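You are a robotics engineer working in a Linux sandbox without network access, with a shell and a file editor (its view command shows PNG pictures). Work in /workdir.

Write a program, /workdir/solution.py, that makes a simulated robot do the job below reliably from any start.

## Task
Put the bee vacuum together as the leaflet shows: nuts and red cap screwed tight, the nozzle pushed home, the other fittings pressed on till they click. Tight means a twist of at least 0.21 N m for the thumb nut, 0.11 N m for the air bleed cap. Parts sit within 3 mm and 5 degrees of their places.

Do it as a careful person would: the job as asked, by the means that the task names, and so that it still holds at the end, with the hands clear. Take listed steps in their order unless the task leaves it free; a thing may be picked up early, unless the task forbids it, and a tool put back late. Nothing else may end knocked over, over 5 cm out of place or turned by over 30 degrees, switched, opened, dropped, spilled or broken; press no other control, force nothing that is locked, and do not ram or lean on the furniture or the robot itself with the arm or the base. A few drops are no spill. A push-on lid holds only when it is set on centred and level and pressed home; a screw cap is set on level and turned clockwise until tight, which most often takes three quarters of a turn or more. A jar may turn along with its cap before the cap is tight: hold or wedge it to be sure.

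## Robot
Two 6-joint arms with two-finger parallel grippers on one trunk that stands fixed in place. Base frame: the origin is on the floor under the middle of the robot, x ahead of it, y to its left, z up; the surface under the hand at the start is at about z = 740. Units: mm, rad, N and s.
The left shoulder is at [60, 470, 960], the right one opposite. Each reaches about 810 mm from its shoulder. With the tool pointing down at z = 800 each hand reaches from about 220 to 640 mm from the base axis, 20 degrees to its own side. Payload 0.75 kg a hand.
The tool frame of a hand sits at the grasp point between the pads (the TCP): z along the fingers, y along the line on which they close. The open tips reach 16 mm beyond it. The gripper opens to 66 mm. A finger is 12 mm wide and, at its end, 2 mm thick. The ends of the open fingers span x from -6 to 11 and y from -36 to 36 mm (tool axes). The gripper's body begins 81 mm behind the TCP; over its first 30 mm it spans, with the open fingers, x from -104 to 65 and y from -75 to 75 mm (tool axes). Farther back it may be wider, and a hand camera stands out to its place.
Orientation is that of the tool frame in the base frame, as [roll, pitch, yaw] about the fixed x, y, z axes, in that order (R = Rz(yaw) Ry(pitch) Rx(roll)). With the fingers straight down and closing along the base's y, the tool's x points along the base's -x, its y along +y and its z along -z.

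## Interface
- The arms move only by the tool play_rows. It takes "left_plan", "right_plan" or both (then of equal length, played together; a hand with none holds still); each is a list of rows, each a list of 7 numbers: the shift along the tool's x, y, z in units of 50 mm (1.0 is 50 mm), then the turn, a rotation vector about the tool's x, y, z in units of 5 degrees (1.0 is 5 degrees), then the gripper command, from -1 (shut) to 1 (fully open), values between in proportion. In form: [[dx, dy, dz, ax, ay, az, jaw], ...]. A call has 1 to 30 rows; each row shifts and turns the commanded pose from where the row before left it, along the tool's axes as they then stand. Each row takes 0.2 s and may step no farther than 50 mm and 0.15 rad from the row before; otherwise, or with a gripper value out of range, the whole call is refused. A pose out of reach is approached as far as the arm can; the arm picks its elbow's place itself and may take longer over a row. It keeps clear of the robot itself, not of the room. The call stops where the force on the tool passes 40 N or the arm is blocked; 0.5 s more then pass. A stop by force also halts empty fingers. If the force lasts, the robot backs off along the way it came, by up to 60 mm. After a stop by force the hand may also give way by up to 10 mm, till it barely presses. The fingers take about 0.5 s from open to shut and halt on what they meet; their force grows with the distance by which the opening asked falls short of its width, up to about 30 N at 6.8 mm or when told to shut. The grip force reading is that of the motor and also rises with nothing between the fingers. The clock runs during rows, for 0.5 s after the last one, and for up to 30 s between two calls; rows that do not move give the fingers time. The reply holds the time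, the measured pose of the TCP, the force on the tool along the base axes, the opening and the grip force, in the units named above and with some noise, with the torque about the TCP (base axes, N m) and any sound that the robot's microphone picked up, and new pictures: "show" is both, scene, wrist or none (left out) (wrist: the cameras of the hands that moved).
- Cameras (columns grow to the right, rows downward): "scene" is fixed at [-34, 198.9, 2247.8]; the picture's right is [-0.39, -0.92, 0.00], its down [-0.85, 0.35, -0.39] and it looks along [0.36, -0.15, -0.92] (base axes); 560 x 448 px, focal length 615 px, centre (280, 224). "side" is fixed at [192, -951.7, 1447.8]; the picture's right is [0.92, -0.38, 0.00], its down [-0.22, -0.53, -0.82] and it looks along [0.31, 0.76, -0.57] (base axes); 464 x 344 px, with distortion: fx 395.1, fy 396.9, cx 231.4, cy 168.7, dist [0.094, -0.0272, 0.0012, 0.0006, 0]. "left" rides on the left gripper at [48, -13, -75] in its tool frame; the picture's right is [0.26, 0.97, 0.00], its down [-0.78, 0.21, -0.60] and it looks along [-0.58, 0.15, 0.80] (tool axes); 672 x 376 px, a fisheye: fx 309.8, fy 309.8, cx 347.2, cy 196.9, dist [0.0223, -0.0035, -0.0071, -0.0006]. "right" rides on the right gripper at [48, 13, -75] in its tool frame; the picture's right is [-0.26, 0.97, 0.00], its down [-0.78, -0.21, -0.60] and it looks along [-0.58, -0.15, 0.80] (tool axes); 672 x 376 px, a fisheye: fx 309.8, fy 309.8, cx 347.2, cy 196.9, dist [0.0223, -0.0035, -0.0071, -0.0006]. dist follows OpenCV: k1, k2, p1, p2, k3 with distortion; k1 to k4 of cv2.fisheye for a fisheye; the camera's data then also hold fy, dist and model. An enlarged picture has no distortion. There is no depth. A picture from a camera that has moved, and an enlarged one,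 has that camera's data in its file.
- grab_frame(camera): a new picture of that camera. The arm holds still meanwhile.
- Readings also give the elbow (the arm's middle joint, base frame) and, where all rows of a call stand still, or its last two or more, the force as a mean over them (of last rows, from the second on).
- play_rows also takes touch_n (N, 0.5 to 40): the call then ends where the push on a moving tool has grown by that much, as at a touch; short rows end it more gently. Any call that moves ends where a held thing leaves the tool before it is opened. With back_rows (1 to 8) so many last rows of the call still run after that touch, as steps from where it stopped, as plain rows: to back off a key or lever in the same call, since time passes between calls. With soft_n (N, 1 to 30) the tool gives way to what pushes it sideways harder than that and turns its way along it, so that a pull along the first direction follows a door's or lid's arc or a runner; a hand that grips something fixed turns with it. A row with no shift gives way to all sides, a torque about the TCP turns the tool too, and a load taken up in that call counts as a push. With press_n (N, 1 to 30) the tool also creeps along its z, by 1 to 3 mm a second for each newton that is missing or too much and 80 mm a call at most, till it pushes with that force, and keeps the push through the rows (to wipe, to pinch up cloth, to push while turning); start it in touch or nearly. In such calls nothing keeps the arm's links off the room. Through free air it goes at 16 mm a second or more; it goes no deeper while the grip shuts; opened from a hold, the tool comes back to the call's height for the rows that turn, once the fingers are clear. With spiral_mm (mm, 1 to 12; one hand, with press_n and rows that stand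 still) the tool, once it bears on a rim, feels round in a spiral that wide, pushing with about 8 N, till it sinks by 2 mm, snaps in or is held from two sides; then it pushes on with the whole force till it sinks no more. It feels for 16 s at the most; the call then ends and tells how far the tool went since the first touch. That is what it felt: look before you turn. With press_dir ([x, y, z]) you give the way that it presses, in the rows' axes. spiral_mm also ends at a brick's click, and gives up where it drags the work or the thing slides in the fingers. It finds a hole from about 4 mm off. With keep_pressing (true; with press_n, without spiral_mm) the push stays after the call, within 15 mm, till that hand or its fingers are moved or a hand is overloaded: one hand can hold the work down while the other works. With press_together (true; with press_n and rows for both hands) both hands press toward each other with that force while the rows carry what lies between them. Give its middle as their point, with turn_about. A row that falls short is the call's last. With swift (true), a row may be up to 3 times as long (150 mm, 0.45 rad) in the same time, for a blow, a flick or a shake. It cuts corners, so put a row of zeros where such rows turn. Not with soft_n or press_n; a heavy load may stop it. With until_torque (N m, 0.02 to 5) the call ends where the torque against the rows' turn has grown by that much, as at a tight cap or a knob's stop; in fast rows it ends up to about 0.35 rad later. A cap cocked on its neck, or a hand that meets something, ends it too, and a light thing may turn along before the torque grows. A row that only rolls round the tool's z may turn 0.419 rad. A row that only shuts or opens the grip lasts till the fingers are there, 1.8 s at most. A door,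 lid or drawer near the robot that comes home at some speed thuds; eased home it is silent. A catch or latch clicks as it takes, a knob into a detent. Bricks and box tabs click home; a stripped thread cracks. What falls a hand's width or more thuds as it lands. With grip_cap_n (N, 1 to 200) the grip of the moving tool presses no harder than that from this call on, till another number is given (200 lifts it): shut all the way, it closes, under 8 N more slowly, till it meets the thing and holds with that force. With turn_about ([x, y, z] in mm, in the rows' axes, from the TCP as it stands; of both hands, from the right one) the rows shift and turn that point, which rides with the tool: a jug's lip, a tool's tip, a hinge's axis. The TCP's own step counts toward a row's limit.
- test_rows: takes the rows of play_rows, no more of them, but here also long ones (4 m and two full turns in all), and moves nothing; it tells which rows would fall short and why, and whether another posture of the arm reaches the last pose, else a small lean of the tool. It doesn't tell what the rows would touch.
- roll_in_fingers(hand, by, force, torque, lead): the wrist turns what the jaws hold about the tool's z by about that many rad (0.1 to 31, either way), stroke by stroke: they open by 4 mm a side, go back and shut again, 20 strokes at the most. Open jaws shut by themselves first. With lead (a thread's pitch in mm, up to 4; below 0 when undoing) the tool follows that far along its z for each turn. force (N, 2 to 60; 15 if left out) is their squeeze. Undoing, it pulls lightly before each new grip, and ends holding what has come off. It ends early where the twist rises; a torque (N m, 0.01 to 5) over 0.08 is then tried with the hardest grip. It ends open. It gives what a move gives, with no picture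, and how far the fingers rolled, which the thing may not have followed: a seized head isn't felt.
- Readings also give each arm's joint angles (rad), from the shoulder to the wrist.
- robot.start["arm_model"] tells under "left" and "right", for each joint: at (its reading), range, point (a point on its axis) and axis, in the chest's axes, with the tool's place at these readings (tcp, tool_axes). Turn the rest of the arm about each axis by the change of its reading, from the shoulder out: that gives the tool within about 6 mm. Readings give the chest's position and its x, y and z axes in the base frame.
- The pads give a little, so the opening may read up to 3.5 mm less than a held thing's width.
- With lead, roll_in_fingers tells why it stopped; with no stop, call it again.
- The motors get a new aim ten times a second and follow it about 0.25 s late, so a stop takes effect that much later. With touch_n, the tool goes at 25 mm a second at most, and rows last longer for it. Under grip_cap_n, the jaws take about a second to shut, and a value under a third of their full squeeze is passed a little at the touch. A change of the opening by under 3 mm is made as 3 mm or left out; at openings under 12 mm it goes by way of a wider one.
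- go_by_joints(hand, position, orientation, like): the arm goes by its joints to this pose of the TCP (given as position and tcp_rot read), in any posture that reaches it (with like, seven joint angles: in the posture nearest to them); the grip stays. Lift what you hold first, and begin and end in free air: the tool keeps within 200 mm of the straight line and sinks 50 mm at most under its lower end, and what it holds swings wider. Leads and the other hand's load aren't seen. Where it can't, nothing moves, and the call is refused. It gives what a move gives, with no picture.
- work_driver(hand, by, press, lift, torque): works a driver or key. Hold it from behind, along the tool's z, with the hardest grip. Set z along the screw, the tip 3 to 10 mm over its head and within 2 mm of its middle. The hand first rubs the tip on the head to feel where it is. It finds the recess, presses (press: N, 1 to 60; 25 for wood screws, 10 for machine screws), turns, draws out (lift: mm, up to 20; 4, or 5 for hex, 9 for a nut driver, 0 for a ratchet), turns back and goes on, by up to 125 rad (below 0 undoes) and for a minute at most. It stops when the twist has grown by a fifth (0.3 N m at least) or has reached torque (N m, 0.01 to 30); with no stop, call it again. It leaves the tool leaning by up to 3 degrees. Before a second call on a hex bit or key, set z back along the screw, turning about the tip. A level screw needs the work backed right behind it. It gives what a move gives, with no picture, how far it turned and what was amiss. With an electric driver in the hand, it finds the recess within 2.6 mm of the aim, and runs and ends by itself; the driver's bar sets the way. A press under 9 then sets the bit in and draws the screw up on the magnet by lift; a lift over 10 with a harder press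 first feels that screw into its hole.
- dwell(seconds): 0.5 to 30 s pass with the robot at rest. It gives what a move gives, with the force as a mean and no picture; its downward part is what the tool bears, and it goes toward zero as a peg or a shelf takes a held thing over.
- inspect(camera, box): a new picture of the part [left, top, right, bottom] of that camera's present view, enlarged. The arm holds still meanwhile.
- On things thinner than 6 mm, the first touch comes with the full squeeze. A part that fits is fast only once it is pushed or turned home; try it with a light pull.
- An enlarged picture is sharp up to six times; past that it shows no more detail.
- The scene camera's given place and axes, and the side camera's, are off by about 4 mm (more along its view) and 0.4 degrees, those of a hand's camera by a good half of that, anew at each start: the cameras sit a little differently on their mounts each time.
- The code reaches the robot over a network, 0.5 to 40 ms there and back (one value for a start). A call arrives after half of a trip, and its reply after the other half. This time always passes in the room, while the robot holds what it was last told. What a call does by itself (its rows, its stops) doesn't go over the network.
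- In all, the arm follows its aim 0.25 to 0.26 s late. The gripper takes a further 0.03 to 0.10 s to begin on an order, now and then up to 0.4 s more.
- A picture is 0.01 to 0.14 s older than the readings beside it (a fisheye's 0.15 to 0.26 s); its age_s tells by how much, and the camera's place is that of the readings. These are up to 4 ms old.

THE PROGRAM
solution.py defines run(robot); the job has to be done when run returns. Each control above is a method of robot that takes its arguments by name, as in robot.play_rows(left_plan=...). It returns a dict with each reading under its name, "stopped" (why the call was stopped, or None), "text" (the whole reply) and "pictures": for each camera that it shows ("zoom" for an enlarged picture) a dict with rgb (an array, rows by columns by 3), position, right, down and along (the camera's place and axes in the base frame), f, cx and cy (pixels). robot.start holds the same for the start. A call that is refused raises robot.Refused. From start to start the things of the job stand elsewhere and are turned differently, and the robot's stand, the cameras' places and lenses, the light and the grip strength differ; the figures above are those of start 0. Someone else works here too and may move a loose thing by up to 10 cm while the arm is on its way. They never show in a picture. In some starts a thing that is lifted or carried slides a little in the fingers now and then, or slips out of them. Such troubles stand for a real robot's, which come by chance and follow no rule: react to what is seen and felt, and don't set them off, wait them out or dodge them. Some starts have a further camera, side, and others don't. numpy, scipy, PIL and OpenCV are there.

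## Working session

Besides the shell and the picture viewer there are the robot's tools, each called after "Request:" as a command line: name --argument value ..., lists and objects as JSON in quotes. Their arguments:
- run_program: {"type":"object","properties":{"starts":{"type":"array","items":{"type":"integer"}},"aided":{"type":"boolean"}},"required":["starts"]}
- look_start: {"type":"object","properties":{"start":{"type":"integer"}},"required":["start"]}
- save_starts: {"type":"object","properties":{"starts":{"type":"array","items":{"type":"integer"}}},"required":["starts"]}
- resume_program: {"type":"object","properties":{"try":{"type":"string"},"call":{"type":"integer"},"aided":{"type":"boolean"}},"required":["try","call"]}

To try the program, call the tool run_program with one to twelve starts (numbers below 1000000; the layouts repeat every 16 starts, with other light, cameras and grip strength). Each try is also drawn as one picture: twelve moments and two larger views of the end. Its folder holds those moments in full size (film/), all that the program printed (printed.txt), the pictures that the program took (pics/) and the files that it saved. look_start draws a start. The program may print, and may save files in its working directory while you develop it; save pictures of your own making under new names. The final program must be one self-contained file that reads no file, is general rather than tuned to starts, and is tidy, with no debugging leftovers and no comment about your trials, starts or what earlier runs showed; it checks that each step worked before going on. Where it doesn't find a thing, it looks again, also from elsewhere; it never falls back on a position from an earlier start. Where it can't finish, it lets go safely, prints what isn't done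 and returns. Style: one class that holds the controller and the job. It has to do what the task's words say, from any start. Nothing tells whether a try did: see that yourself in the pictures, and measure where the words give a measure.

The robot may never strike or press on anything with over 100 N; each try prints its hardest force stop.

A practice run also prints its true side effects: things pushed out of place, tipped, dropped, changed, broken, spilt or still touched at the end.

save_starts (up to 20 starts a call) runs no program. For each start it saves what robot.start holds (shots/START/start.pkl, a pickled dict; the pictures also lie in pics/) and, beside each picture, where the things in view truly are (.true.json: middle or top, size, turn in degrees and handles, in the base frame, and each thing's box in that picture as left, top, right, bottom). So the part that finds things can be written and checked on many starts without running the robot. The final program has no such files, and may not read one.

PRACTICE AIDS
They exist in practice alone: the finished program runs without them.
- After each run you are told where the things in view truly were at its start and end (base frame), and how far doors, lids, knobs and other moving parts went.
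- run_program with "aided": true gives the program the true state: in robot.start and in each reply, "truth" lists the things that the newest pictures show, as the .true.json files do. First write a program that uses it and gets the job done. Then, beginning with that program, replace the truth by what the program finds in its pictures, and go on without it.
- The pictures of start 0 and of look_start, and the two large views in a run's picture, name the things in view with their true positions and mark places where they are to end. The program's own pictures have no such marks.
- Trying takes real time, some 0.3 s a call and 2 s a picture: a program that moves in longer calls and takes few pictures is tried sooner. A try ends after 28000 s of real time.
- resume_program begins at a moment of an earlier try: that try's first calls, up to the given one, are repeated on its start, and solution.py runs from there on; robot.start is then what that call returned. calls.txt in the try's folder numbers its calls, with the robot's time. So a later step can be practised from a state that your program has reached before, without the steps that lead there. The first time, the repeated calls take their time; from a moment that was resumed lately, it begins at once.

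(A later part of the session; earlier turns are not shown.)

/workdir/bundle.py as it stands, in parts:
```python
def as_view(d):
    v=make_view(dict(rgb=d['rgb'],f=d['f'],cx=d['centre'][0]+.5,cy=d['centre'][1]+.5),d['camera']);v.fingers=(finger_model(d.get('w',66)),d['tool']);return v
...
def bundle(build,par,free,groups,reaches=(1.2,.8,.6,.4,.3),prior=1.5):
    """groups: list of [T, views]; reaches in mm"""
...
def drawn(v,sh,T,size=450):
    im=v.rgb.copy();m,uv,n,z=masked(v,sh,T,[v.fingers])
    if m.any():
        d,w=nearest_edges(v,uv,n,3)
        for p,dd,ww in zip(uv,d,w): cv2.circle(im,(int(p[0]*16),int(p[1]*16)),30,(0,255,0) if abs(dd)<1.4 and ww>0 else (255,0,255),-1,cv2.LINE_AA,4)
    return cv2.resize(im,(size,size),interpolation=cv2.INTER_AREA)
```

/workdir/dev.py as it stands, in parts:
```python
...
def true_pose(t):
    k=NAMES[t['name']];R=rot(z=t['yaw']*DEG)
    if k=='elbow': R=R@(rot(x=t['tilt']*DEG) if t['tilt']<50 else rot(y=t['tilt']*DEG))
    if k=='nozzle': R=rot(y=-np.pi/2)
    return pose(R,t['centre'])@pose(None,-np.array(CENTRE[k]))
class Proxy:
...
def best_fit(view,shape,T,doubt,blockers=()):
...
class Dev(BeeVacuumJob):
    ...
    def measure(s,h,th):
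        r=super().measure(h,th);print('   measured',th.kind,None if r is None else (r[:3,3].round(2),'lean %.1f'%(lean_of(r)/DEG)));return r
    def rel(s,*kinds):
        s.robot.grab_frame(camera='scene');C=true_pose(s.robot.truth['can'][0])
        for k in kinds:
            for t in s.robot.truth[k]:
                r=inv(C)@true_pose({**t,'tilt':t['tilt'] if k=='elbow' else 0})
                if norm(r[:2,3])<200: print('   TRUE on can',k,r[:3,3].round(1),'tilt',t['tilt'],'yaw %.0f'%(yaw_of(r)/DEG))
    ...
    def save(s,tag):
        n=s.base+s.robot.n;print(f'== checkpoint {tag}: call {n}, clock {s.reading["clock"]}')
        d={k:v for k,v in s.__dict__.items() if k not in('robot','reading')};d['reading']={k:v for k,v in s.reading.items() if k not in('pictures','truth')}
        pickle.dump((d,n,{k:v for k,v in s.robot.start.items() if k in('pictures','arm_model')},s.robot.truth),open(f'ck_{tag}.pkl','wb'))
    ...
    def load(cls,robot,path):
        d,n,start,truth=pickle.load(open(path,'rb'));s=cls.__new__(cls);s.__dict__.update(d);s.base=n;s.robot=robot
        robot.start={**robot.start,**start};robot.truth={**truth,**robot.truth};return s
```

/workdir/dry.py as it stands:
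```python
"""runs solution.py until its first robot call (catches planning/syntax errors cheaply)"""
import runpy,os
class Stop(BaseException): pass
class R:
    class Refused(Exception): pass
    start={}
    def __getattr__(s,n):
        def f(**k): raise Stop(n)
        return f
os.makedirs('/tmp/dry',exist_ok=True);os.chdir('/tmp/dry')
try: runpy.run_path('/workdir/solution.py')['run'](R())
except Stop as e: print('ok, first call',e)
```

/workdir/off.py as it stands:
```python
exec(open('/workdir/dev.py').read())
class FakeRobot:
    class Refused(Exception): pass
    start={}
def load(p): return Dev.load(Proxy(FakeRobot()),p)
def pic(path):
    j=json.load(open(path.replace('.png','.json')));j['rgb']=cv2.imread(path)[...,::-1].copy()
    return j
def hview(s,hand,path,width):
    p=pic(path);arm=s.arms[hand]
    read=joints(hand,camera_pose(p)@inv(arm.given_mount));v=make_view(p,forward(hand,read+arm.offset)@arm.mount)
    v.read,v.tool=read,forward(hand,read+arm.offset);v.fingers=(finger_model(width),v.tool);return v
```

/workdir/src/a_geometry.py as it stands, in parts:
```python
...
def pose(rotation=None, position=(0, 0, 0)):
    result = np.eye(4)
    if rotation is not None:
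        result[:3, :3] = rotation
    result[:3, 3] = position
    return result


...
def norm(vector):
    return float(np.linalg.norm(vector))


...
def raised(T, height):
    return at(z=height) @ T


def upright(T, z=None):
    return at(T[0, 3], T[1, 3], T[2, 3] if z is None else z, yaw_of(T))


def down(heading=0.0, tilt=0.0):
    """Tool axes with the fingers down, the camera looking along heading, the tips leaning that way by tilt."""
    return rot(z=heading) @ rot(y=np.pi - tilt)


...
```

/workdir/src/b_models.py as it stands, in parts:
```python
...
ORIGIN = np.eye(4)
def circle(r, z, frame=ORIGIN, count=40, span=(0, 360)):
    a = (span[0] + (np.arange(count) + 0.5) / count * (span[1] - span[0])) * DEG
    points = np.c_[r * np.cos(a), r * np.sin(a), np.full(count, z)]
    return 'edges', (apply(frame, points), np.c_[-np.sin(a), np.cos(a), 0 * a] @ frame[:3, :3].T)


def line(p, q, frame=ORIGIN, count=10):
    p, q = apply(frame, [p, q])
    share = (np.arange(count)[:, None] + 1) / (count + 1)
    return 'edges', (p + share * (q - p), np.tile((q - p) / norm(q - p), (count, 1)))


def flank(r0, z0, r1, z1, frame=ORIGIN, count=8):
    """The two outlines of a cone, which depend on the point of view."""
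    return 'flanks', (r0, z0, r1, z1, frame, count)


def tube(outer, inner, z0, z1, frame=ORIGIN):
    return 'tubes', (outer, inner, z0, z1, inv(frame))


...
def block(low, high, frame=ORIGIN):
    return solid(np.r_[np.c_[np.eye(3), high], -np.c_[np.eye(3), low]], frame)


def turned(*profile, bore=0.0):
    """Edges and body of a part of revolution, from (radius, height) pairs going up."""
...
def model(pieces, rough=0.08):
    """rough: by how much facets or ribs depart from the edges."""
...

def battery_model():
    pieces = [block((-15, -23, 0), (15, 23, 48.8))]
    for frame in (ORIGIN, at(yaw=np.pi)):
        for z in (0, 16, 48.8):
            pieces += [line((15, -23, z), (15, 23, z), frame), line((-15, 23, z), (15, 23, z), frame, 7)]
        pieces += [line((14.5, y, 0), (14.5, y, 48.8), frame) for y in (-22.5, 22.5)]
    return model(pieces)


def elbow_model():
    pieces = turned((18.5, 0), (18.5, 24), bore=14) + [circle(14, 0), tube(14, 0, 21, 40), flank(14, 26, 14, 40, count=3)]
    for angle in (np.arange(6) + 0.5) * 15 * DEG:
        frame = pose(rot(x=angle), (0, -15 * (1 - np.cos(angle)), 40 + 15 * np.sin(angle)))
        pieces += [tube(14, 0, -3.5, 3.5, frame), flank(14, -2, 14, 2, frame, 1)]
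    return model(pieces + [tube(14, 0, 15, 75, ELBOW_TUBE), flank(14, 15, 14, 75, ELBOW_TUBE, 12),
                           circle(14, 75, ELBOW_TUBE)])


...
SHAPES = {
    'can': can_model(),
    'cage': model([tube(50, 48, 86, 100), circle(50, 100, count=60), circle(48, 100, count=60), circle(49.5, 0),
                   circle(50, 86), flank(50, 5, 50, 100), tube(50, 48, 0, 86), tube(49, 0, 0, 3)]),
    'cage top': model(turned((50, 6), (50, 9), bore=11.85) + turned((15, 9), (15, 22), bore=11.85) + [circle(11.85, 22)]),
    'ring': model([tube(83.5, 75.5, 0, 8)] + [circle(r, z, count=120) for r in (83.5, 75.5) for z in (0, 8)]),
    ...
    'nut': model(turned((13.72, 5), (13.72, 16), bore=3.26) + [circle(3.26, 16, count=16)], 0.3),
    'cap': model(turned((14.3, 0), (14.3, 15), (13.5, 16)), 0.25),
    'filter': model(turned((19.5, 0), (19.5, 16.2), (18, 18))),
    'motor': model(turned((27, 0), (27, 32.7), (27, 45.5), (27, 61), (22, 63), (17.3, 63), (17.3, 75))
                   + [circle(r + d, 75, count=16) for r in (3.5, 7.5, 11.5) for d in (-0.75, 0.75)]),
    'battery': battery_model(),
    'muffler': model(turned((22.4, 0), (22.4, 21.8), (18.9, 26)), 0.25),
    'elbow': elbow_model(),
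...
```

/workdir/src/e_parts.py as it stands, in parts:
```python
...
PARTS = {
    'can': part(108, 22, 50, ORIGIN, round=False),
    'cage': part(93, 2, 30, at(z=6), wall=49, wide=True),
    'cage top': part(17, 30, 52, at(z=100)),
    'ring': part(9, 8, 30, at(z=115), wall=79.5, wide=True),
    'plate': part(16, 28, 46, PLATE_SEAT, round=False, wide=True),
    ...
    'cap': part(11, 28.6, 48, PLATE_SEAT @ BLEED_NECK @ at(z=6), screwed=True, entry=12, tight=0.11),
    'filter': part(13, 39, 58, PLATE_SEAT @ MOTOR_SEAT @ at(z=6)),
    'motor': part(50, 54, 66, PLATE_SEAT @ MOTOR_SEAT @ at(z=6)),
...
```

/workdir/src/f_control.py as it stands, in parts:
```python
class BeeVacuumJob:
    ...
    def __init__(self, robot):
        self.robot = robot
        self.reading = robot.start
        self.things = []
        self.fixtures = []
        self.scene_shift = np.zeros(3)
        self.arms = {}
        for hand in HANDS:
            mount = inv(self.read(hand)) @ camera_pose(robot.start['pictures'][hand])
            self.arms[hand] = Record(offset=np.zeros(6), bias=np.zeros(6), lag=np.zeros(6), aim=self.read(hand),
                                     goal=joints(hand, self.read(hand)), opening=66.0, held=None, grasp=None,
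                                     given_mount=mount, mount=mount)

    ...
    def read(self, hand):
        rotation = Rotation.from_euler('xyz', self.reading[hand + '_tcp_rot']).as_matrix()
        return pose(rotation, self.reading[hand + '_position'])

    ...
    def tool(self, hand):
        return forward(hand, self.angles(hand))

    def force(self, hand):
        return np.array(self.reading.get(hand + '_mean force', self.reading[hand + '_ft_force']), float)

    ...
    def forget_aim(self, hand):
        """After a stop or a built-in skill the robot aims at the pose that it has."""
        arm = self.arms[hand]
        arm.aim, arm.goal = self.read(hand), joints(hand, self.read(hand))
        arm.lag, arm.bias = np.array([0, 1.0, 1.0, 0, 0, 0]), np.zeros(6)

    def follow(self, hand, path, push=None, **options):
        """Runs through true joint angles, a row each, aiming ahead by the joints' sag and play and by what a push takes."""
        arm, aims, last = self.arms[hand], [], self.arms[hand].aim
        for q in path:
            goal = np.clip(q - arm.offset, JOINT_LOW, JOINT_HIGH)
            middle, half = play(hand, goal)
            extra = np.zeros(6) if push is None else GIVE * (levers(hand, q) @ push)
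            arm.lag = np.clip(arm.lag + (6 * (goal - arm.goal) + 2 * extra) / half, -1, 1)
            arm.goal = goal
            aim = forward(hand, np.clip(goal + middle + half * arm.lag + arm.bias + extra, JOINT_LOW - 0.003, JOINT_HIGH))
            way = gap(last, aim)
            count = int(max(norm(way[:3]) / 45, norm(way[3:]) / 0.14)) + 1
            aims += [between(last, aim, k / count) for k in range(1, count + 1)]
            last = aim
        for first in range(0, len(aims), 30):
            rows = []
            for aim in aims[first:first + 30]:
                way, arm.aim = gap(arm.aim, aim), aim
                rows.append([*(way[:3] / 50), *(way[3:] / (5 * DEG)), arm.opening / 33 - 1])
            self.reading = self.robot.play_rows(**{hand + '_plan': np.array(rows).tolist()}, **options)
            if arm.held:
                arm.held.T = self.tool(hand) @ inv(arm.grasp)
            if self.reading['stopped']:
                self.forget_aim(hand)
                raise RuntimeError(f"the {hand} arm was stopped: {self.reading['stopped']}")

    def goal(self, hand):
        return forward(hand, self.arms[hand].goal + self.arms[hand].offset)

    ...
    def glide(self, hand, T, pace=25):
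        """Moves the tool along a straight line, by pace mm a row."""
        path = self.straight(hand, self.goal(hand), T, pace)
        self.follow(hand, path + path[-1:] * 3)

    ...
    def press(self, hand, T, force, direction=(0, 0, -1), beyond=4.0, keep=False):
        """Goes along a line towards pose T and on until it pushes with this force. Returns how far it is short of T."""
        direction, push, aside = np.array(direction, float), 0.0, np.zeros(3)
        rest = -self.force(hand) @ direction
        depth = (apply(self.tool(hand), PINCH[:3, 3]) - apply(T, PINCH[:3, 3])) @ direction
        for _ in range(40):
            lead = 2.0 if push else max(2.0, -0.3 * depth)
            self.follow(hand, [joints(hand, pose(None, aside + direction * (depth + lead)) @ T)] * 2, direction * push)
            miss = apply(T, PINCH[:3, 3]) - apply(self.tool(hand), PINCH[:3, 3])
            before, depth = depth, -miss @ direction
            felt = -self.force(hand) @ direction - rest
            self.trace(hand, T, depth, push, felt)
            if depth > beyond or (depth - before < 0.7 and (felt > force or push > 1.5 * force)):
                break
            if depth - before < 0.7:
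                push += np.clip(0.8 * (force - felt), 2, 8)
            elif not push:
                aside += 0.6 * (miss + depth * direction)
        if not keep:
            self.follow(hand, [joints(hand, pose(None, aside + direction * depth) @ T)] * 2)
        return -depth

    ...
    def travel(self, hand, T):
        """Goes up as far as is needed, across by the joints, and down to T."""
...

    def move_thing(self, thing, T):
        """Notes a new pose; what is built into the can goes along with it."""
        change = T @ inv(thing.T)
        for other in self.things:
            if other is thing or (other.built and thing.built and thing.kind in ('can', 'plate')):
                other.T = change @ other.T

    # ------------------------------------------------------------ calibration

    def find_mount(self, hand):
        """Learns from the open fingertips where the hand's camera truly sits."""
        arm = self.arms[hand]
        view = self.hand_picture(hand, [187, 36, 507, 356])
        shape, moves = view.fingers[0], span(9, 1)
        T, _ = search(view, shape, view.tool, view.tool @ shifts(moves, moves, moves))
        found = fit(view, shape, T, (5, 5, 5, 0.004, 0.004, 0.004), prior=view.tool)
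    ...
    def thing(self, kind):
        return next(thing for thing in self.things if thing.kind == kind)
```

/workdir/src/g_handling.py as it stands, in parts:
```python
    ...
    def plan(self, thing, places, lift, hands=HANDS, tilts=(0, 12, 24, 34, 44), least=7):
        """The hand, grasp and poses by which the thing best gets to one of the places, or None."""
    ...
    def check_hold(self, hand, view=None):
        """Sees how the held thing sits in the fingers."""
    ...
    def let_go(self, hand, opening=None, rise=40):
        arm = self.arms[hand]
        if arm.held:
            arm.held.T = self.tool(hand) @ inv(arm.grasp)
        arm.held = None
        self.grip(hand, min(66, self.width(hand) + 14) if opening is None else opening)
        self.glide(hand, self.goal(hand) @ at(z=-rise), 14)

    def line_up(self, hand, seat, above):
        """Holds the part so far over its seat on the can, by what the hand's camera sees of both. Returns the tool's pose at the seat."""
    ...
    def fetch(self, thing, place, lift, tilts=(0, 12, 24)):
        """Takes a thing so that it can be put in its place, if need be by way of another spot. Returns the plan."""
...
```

View /workdir/v/m.png

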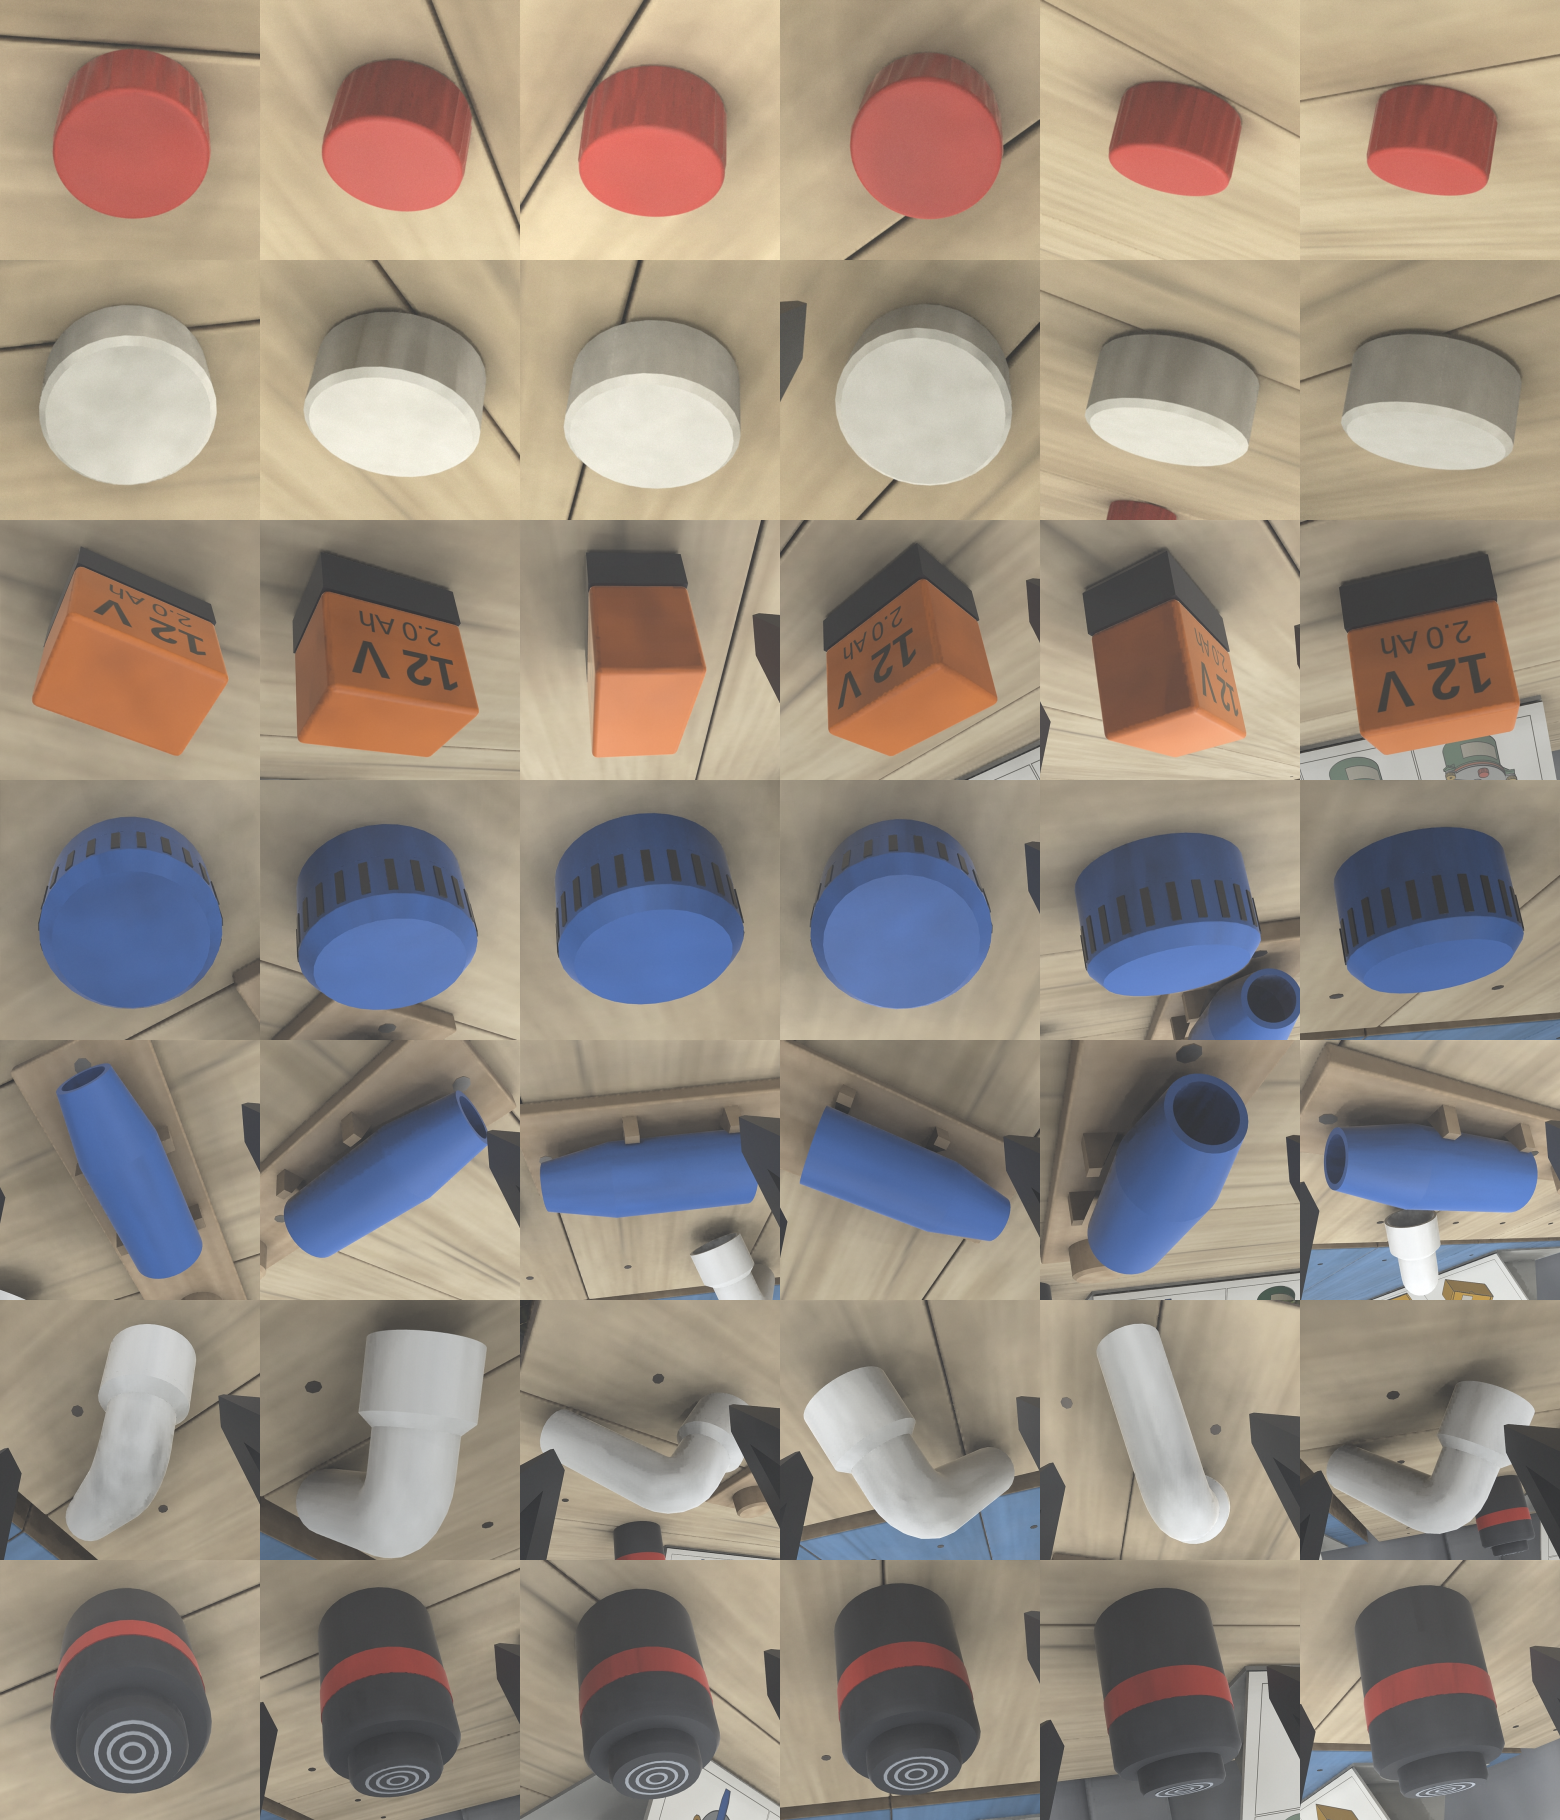

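```bash
cd /workdir; python - <<'EOF'
import json
j=json.load(open('shots/4/pics/000_scene.true.json')) if __import__('os').path.exists('shots/4/pics/000_scene.true.json') else None
import glob
if j is None: j=json.load(open(glob.glob('shots/4/**/*scene*.true.json',recursive=True)[0]))
for t in (j if isinstance(j,list) else j['things']): print(t['name'],t.get('size'),end=' | ')
EOF
cat > t1.py <<'EOF'
exec(open('/workdir/off.py').read());exec(open('/workdir/bundle.py').read())
out=pickle.load(open('/workdir/runs/036_start4/views.pkl','rb'))
def cap(p): p=Record(**p);return model(turned((p.r,0),(p.r,p.h)))
def filt(p): p=Record(**p);return model(turned((p.r,p.z0),(p.r,p.h),(p.r2,18)))
def muff(p): p=Record(**p);return model(turned((p.r,0),(p.r,p.h),(p.r2,26)))
def motor(p):
    p=Record(**p);return model(turned((p.r,0),(p.r,p.a),(p.r,p.b),(p.r,p.c),(p.r2,p.d))+turned((p.n,p.d),(p.n,p.e),(p.n2,75))+[circle(r+d,p.t,count=16) for r in(p.g1,p.g2,p.g3) for d in(-p.gw,p.gw)])
def batt(p):
    p=Record(**p);pc=[block((-p.a,-p.b,0),(p.a,p.b,16)),block((-p.c,-p.d,0),(p.c,p.d,p.h))]
    for F in(ORIGIN,at(yaw=np.pi)):
        for x,y,z in((p.a,p.b,0),(p.a,p.b,p.k),(p.c,p.d,p.h)): pc+=[line((x,-y,z),(x,y,z),F),line((-x,y,z),(x,y,z),F,7)]
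        for sg in(1,-1): pc+=[line((p.a,sg*p.b,0),(p.a,sg*p.b,p.k),F,4),line((p.e,sg*p.f,p.k),(p.e,sg*p.f,p.h),F,8)]
    return model(pc)
def nozz(p):
    p=Record(**p);return model([circle(p.r,0),flank(p.r,0,p.r,p.h),flank(p.r,p.h,p.t,90),circle(p.t,90),circle(p.i,90,count=20),tube(p.r,p.i,0,p.h),tube(p.t,p.i,p.h,90)])
def elb(p):
    p=Record(**p);E=pose(rot(x=np.pi/2),(0,0,p.H));pc=turned((p.rs,0),(p.rs,p.h),bore=15)+[circle(p.ri,0),circle(p.r,p.h2),tube(p.r,0,21,p.H-p.B),flank(p.r,p.h2+1,p.r,p.H-p.B,count=3)]
    for a in(np.arange(6)+.5)*15*DEG:
        F=pose(rot(x=a),(0,-p.B*(1-np.cos(a)),p.H-p.B+p.B*np.sin(a)));pc+=[tube(p.r,0,-3.5,3.5,F),flank(p.r,-2,p.r,2,F,1)]
    return model(pc+[tube(p.r,0,p.B,p.L,E),flank(p.r,p.B,p.r,p.L,E,12),circle(p.r,p.L,E)])
jobs=dict(cap=(cap,dict(r=14.3,h=15.5),['h']),filter=(filt,dict(r=19.5,z0=0,h=16.2,r2=18),['z0','h','r2']),muffler=(muff,dict(r=22.4,h=21.8,r2=18.9),['r','h','r2']),
 motor=(motor,dict(r=27,a=32.7,b=45.5,c=60,r2=23,d=63,n=17.3,e=74,n2=16.3,t=75.2,g1=3.5,g2=7.5,g3=11.5,gw=.75),'a b c r2 d n e n2 t g1 g2 g3 gw'.split()),
 battery=(batt,dict(a=15,b=23,c=14.5,d=22.5,e=14.5,f=22.5,k=16,h=49.3),list('acdefkh')),nozzle=(nozz,dict(r=17,h=60.5,t=11,i=8.7),list('rhti')),
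 elbow=(elb,dict(rs=18.5,h=24,h2=27,ri=15,r=14,H=55,B=15,L=75),'rs h h2 r H B L'.split()))
rows=[]
for k,(b,par,free) in jobs.items():
    groups=[[T,[as_view(d) for d in vs]] for T,vs in out[k]];sh=b(par)
    for g in groups: g[0]=best_fit(g[1][0],sh,g[0],(4,4,4,.03,.03,.03),[g[1][0].fingers]).T
    print(k);par=bundle(b,par,free,groups,(1.5,.8,.5));sh=b(par)
    print('  moved',[ (gap(T0,g[0])*(1,1,1,57,57,57)).round(0)[:5] for (T0,_),g in zip(out[k],groups)])
    rows.append(np.hstack([drawn(g[1][0],sh,g[0],260) for g in groups]))
cv2.imwrite('/workdir/v/m.png',np.vstack(rows)[...,::-1])
EOF
cd v; python ../t1.py | grep -v reach
```

```text
vacuum can [212.0, 192.0, 136.0] | mesh catch cage [100.0, 100.0, 100.0] | seal ring [167.0, 167.0, 8.0] | vacuum top plate [207.0, 193.0, 26.0] | fan filter [39.0, 39.0, 18.0] | suction nozzle [34.0, 34.0, 90.0] | catch cage top [100.0, 100.0, 22.0] | thumb nut [28.0, 27.0, 16.0] | thumb nut [28.0, 27.0, 16.0] | thumb nut [28.0, 27.0, 16.0] | air bleed cap [29.0, 29.0, 16.0] | fan motor [54.0, 54.0, 75.0] | exhaust muffler [45.0, 45.0, 26.0] | battery pack [30.0, 46.0, 50.0] | inlet elbow [37.0, 94.0, 69.0] | cap
{'r': 14.3, 'h': 15.02}
  moved [array([ 0.,  0., -0., -0.,  1.]), array([ 0., -0.,  0., -1.,  0.]), array([-0.,  0.,  0., -0.,  0.]), array([-0.,  0., -1.,  0., -0.]), array([-0., -0.,  1., -0., -0.]), array([-0.,  0.,  0., -1., -1.])]
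filter
{'r': 19.5, 'z0': 0.19, 'h': 16.44, 'r2': 18.03}
  moved [array([-0., -0., -0., -1.,  0.]), array([-0.,  0.,  0.,  0., -0.]), array([-0.,  0., -1.,  1.,  1.]), array([ 0.,  0., -0.,  1., -1.]), array([0., 0., 0., 0., 0.]), array([-0., -0., -0.,  0.,  0.])]
muffler
{'r': 22.46, 'h': 21.97, 'r2': 18.95}
  moved [array([ 0., -0., -0., -0., -0.]), array([ 0.,  0., -0., -0., -0.]), array([ 0., -0., -0., -0.,  0.]), array([-0.,  0., -0., -0., -0.]), array([ 0.,  0., -0., -0., -0.]), array([ 0., -1., -0., -0., -0.])]
motor
{'r': 27.0, 'a': 33.5, 'b': 45.92, 'c': 61.85, 'r2': 24.99, 'd': 64.9, 'n': 17.69, 'e': 74.55, 'n2': 16.81, 't': 75.45, 'g1': 3.55, 'g2': 7.53, 'g3': 11.51, 'gw': 0.68}
  moved [array([-0.,  0., -0.,  0.,  0.]), array([-0., -0., -0.,  0.,  0.]), array([ 0., -0., -1.,  0.,  0.]), array([-0.,  0., -1.,  0.,  0.]), array([ 0., -0., -0.,  0.,  0.]), array([-0.,  0., -0.,  0.,  0.])]
battery
{'a': 15.17, 'b': 23.0, 'c': 14.54, 'd': 22.5, 'e': 14.34, 'f': 22.64, 'k': 16.63, 'h': 48.94}
  moved [array([-0.,  0.,  2.,  1., -2.]), array([-0., -0.,  0.,  0.,  0.]), array([-0., -2.,  2., -1.,  1.]), array([-0.,  0.,  0., -0., -0.]), array([0., 0., 0., 1., 0.]), array([ 1.,  1., -1., -0., -1.])]
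nozzle
{'r': 17.01, 'h': 59.99, 't': 11.0, 'i': 8.71}
  moved [array([ 0., -0.,  0., -0.,  0.]), array([ 0., -0.,  0.,  0., -0.]), array([ 0.,  0., -0.,  0., -0.]), array([-0.,  0.,  0.,  0.,  0.]), array([ 0., -0.,  0.,  0., -0.]), array([ 0.,  0.,  0., -0., -0.])]
elbow
{'rs': 19.7, 'h': 24.49, 'h2': 28.75, 'ri': 15.0, 'r': 14.87, 'H': 58.5, 'B': 15.77, 'L': 79.54}
  moved [array([ 2., -7., -6.,  0.,  0.]), array([  6., -12.,  -3.,   0.,   0.]), array([ 8., -1., -7., -0.,  0.]), array([-5., -7., -4.,  0.,  0.]), array([  2.,   0., -11.,   0.,  -0.]), array([ 6., -3., -2., -0.,  1.])]
```

View /workdir/v/m.png

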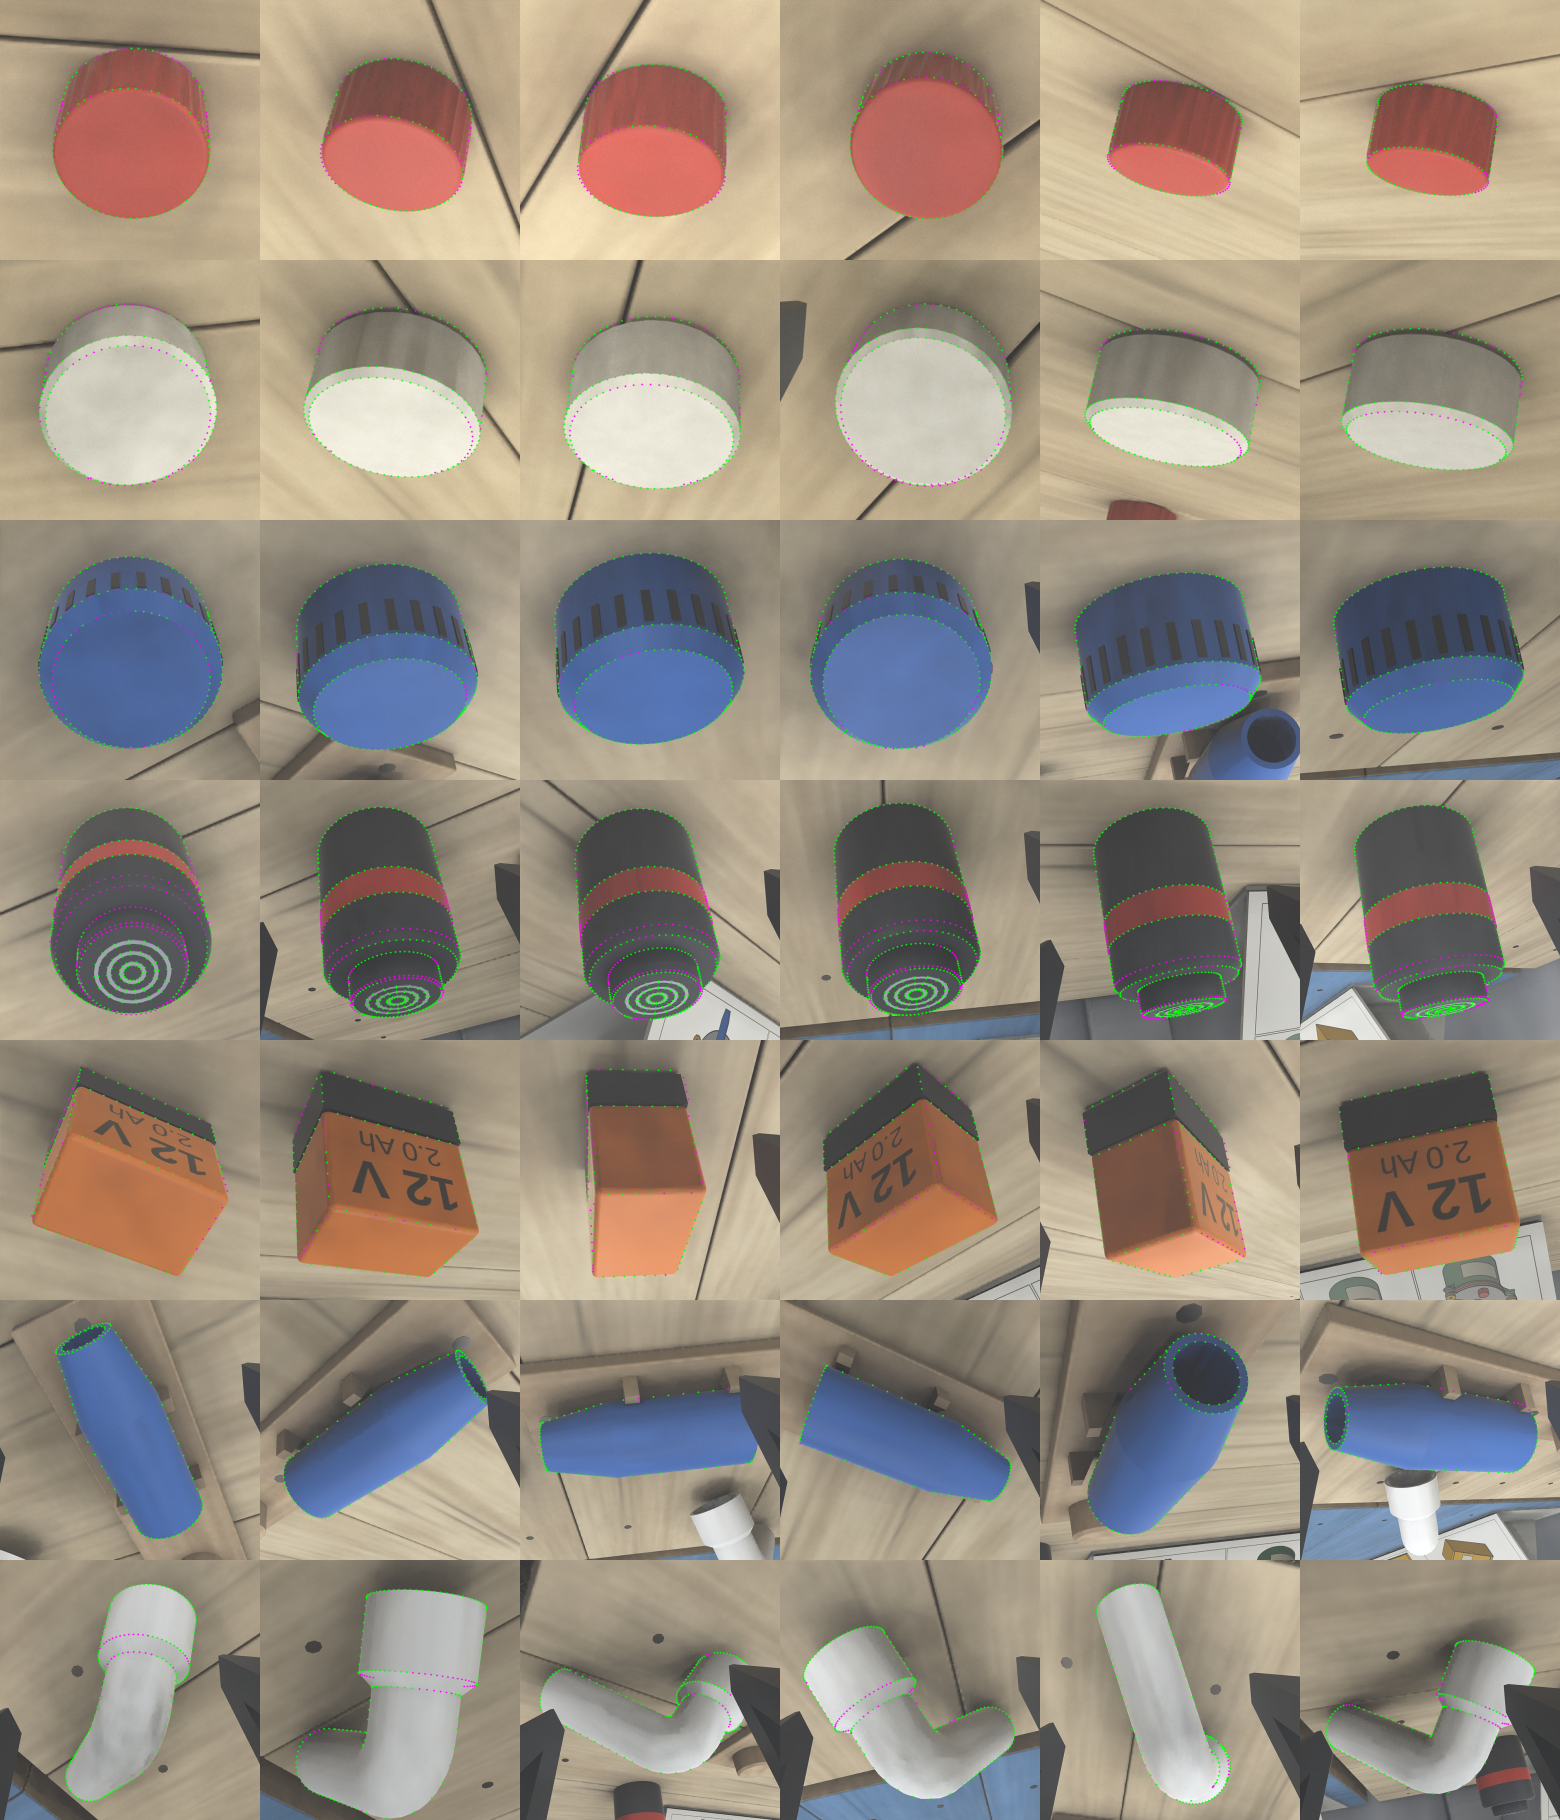

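```bash
cd /workdir; python - <<'EOF'
p='/workdir/src/b_models.py';s=open(p).read()
s=s.replace("""    'cap': model(turned((14.3, 0), (14.3, 15), (13.5, 16)), 0.25),""","""    'cap': model(turned((14.3, 0), (14.3, 15.1)), 0.25),""")
s=s.replace("model(turned((19.5, 0), (19.5, 16.2), (18, 18)))","model(turned((19.5, 1), (19.5, 16.5)) + [circle(18, 18), tube(18, 0, 0, 18)], 0.2)")
s=s.replace("""    'motor': model(turned((27, 0), (27, 32.7), (27, 45.5), (27, 61), (22, 63), (17.3, 63), (17.3, 75))
                   + [circle(r + d, 75, count=16) for r in (3.5, 7.5, 11.5) for d in (-0.75, 0.75)]),""","""    'motor': model(turned((27, 0), (27, 33.3), (27, 45.7)) + [tube(27, 0, 45, 62), tube(25, 0, 62, 64.7), tube(17.5, 0, 64, 75)]
                   + [flank(27, 46, 27, 62), circle(26.2, 63.3, count=30), circle(17.2, 74.6, count=24)]
                   + [circle(r + d, 75.2, count=16) for r in (3.5, 7.5, 11.5) for d in (-0.7, 0.7)], 0.15),""")
s=s.replace("turned((22.4, 0), (22.4, 21.8), (18.9, 26)), 0.25)","turned((22.5, 0), (22.5, 22), (19, 26)), 0.15)")
s=s.replace("60.5","60")
s=s.replace("turned((18.5, 0), (18.5, 24), bore=14) + [circle(14, 0), tube(14, 0, 21, 40), flank(14, 26, 14, 40, count=3)]","[circle(18.5, 0), circle(18.5, 23, count=24), circle(15.2, 0, count=20), flank(18.5, 0, 18.5, 23, count=10),\n              tube(18.5, 15.2, 0, 23.5), tube(14, 0, 21, 40), flank(14, 27, 14, 40, count=4)]")
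a=s.index('def battery_model');b=s.index('def elbow_model')
s=s[:a]+'''def battery_model():
    pieces = [block((-15, -23, 0), (15, 23, 16.4)), block((-14.5, -22.5, 0), (14.5, 22.5, 49))]
    for frame in (ORIGIN, at(yaw=np.pi)):
        for x, y, z in ((15, 23, 0), (15, 23, 16.4), (14.5, 22.5, 49)):
            pieces += [line((x, -y, z), (x, y, z), frame, 14), line((-x, y, z), (x, y, z), frame)]
        for y in (-1, 1):
            pieces += [line((15, 23 * y, 0), (15, 23 * y, 16), frame, 4), line((14.4, 22.5 * y, 16), (14.4, 22.5 * y, 49), frame)]
    return model(pieces, 0.2)


'''+s[b:]
open(p,'w').write(s)
EOF
cat > t1.py <<'EOF'
exec(open('/workdir/off.py').read());exec(open('/workdir/bundle.py').read());os.chdir('/workdir/v')
s=load('/workdir/runs/033_start4/ck_tight.pkl');th=s.thing('cap')
fs=sorted(glob.glob('/workdir/runs/035_start4/pics/*zoom.png'));a=s.arms['left'];a.held=th;a.grasp=pose(down(),(0,0,11))@inv(at(.5,0,10))
for i in(2,3,5,7):
    v=hview(s,'left',fs[i],27.5);s.check_hold('left',v);print(gap(pose(down(),(0,0,11))@inv(at(.5,0,10)),a.grasp)*(1,1,1,57,57,57),v.fits['cap'][1].share)
out=pickle.load(open('/workdir/runs/036_start4/views.pkl','rb'))
for k,l in out.items():
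    r=[best_fit(v,SHAPES[k],T,(4,4,4,.05,.05,.05),[v.fingers]) for T,v in [(T,as_view(vs[0])) for T,vs in l]]
    print(k,[round(x.share,2) for x in r],[round(norm(gap(T,x.T)[3:5])/DEG,1) for x,(T,_) in zip(r,l)])
EOF
python t1.py
```

```text
[ 1.18 -0.26 -1.83 -1.16 -0.06 -0.01] 0.927710843373494
[ 1.09 -0.14 -1.67 -0.79  0.24 -0.02] 0.9156626506024096
[ 1.17 -0.28 -1.74 -1.18  0.01  0.  ] 0.9036144578313253
[ 1.32 -0.42 -1.2  -1.95 -0.27 -0.14] 0.9411764705882353
cap [1.0, 1.0, 1.0, 0.98, 1.0, 1.0] [1.0, 0.6, 0.3, 0.6, 0.2, 0.9]
filter [0.9, 0.84, 0.95, 0.9, 0.61, 0.52] [0.1, 0.3, 1.1, 0.7, 0.7, 0.5]
battery [0.93, 0.93, 0.91, 0.86, 0.96, 1.0] [2.0, 0.5, 1.4, 1.0, 0.9, 0.6]
muffler [0.83, 0.96, 0.95, 0.96, 0.94, 0.96] [0.4, 0.4, 0.2, 0.1, 0.4, 0.2]
nozzle [0.99, 1.0, 0.97, 0.97, 0.97, 0.94] [0.1, 0.1, 0.2, 0.0, 0.1, 0.2]
elbow [0.94, 0.93, 0.97, 0.94, 0.92, 0.95] [0.3, 0.2, 0.6, 0.2, 0.2, 0.7]
motor [0.9, 0.95, 0.92, 0.94, 0.93, 0.94] [0.5, 0.2, 0.2, 0.3, 0.3, 0.2]
```

```bash
cd /workdir; grep -n "built" src/*.py dev.py | cut -c1-170; python - <<'EOF'
p='/workdir/src/b_models.py';s=open(p).read()
s=s.replace("model(turned((19.5, 1), (19.5, 16.5)) + [circle(18, 18), tube(18, 0, 0, 18)], 0.2)","model(turned((19.5, 1.5), (19.5, 16.5)) + [circle(18, 0), circle(18, 18), tube(18, 0, 0, 18)], 0.15)")
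open(p,'w').write(s)
EOF
python t1.py | grep filter
```

```text
src/f_control.py:38:        """After a stop or a built-in skill the robot aims at the pose that it has."""
src/f_control.py:263:        """Notes a new pose; what is built into the can goes along with it."""
src/f_control.py:266:            if other is thing or (other.built and thing.built and thing.kind in ('can', 'plate')):
src/g_handling.py:136:        return plate if plate.built else self.thing('can')
src/g_handling.py:149:                 if not any(thing is other for other in without) and (not thing.built or thing.kind == 'can')]
src/g_handling.py:229:            obstacles = self.obstacles(*[thing for thing in self.things if thing.built])
src/h_screwing.py:31:                arm.held, thing.built = None, True
dev.py:53:                s.things.append(Record(kind=k,T=T,built=k=='can'))
filter [0.92, 0.92, 0.93, 0.87, 0.9, 0.87] [0.4, 0.2, 0.7, 0.4, 0.1, 0.6]
```

```bash
cd /workdir; python - <<'EOF'
p='/workdir/src/f_control.py';s=open(p).read()
a=s.index("    def move_thing(self, thing, T):");b=s.index("    # ------------------------------------------------------------ calibration")
s=s[:a]+'''    def move_thing(self, thing, T):
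        """Notes a new pose; what is built into the can goes along with it."""
        thing.T = T
        if thing.built and thing.kind in ('can', 'plate'):
            for other in self.things:
                if other.built:
                    other.T = T @ inv(thing.seat) @ other.seat

    def build_in(self, thing, seat):
        thing.built, thing.seat, thing.T = True, seat, self.thing('can').T @ seat

'''+s[b:]
s=s.replace('''            if arm.held:
                arm.held.T = self.tool(hand) @ inv(arm.grasp)
            if self.reading['stopped']:
                self.forget_aim(hand)
                raise''','''            self.clicks += self.reading['text'].count('heard')
            if arm.held:
                arm.held.T = self.tool(hand) @ inv(arm.grasp)
            if self.reading['stopped']:
                self.forget_aim(hand)
                raise''')
s=s.replace("        self.fixtures = []\n","        self.fixtures = []\n        self.clicks = 0\n")
s=s.replace('''        rest = -self.force(hand) @ direction
''','''        rest, clicks = -self.force(hand) @ direction, self.clicks
''')
s=s.replace("if depth > beyond or (depth","if depth > beyond or self.clicks > clicks or (depth")
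open(p,'w').write(s)
p='/workdir/src/h_screwing.py';s=open(p).read()
s=s.replace("arm.held, thing.built = None, True","arm.held = None\n                self.build_in(thing, seat)")
open(p,'w').write(s)
p='/workdir/dev.py';s=open(p).read()
s=s.replace("built=k=='can'))","built=k=='can',seat=ORIGIN))")
s=s.replace("        robot.start={**robot.start,**start}","""        s.__dict__.setdefault('clicks',0);can=s.thing('can')
        for t in s.things:
            if not hasattr(t,'seat'):
                t.seat=PARTS[t.kind].seat
                if t.kind=='nut': t.seat=min(LUGS,key=lambda l:norm((can.T@l)[:2,3]-t.T[:2,3]))@t.seat
        robot.start={**robot.start,**start}""")
open(p,'w').write(s)
EOF
cat > solution.py <<'EOF'
exec(open('/workdir/dev.py').read())
def run(robot):
    global VERBOSE
    s=Dev.load(Proxy(robot),'/workdir/runs/035_start4/ck_cap.pkl');VERBOSE=0
    can=s.thing('can');s.glide('left',raised(s.goal('left'),30))
    s.robot.grab_frame(camera='scene');s.move_thing(can,upright(true_pose(s.robot.truth['can'][0]),740))
    for kind,entry in(('filter',9),('motor',20),('battery',13),('muffler',12)):
        th=s.thing(kind);seat=PARTS[kind].seat
        p=s.fetch(th,can.T@seat,entry+22,(0,12,24,34,44,56,68));h=p.hand;seat=inv(can.T)@p.end;a=s.arms[h]
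        s.travel(h,raised(can.T@seat@a.grasp,entry+22));T=s.line_up(h,seat,entry+3);s.save(kind+'_over')
        VERBOSE=1;print('short',s.press(h,T,28,beyond=8));VERBOSE=0
        s.let_go(h,rise=60);s.measure(h,th);s.build_in(th,seat);s.rel(kind);s.save(kind)
EOF
python dry.py
```

```text
ok, first call play_rows
```

Request:
resume_program --try "035_start4" --call 744 --aided true

```text
start 4: the program crashed; ended at 1161 s after 2 calls; force stops 0; side effects: none; picture: runs/037_start4/film.png
truly, at the start (base frame, mm): vacuum can middle [392.0, -127.0, 808.0], turned -173.0 degrees; mesh catch cage middle [659.0, 71.0, 790.0], turned -175.0 degrees; seal ring middle [392.0, 157.0, 744.0], turned -83.0 degrees; vacuum top plate middle [388.0, -362.0, 753.0], turned -87.0 degrees; fan filter middle [411.0, 303.0, 749.0], turned 109.0 degrees; suction nozzle middle [450.0, -534.0, 765.0], turned -90.0 degrees; catch cage top middle [570.0, 236.0, 751.0], turned -72.0 degrees; thumb nut middle [527.0, 50.0, 748.0], turned 92.0 degrees; thumb nut middle [456.0, 396.0, 748.0], turned -51.0 degrees; thumb nut middle [268.0, 64.0, 748.0], turned -101.0 degrees; air bleed cap middle [554.0, 350.0, 748.0], turned -16.0 degrees; fan motor middle [684.0, -578.0, 777.0], turned 127.0 degrees; exhaust muffler middle [356.0, -574.0, 753.0], turned -10.0 degrees; battery pack middle [583.0, -134.0, 765.0], turned -6.0 degrees; inlet elbow middle [524.0, -667.0, 761.0], turned 33.0 degrees
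truly, at the end (base frame, mm): vacuum can middle [396.0, 83.0, 808.0], turned 19.0 degrees; seal ring middle [402.0, 71.0, 859.0], turned 95.0 degrees; vacuum top plate middle [397.0, 84.0, 876.0], turned 19.0 degrees; fan filter middle [411.0, 303.0, 749.0], turned 109.0 degrees; suction nozzle middle [450.0, -534.0, 765.0], turned -90.0 degrees; catch cage top middle [401.0, 69.0, 851.0], turned 64.0 degrees; thumb nut middle [368.0, 163.0, 877.0], turned 169.0 degrees; thumb nut middle [325.0, 9.0, 877.0], turned -81.0 degrees; thumb nut middle [499.0, 69.0, 877.0], turned 154.0 degrees; air bleed cap middle [420.0, 17.0, 877.0], turned 113.0 degrees; fan motor middle [684.0, -578.0, 777.0], turned 127.0 degrees; exhaust muffler middle [356.0, -574.0, 753.0], turned -10.0 degrees; battery pack middle [583.0, -134.0, 765.0], turned -6.0 degrees; inlet elbow middle [524.0, -667.0, 761.0], turned 33.0 degrees
Traceback (most recent call last):
  File "solution.py", line 9, in run
    p=s.fetch(th,can.T@seat,entry+22,(0,12,24,34,44,56,68));h=p.hand;seat=inv(can.T)@p.end;a=s.arms[h]
  File "/workdir/job.py", line 1148, in fetch
RuntimeError: no hand can bring the filter to its place
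```

```bash
cd /workdir; head -40 runs/037_start4/printed.txt | cut -c1-150
```

```text
Traceback (most recent call last):
  File "solution.py", line 9, in run
    p=s.fetch(th,can.T@seat,entry+22,(0,12,24,34,44,56,68));h=p.hand;seat=inv(can.T)@p.end;a=s.arms[h]
  File "/workdir/job.py", line 1148, in fetch
RuntimeError: no hand can bring the filter to its place
```

```bash
cd /workdir; sed -i "s/'filter': part(13,/'filter': part(16.5,/" src/e_parts.py; cat > t1.py <<'EOF'
exec(open('/workdir/off.py').read())
s=load('/workdir/runs/035_start4/ck_cap.pkl');can=s.thing('can');s.move_thing(can,upright(true_pose(s.robot.truth['can'][0]),740))
for kind,entry in(('filter',9),('motor',20),('battery',13),('muffler',12)):
    th=s.thing(kind);seat=PARTS[kind].seat;t=time.time()
    p=s.plan(th,[can.T@seat],entry+22,HANDS,(0,12,24,34,44,56,68));print(kind,p and (p.hand,p.tilt,p.merit),time.time()-t);s.build_in(th,seat)
EOF
python t1.py
```

```text
filter ('left', 0, np.float64(15.60032170436227)) 0.3297994136810303
motor ('right', 24, np.float64(28.587982895764544)) 0.09311938285827637
battery None 0.013532400131225586
muffler ('right', 24, np.float64(13.411978602384526)) 0.13424158096313477
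```

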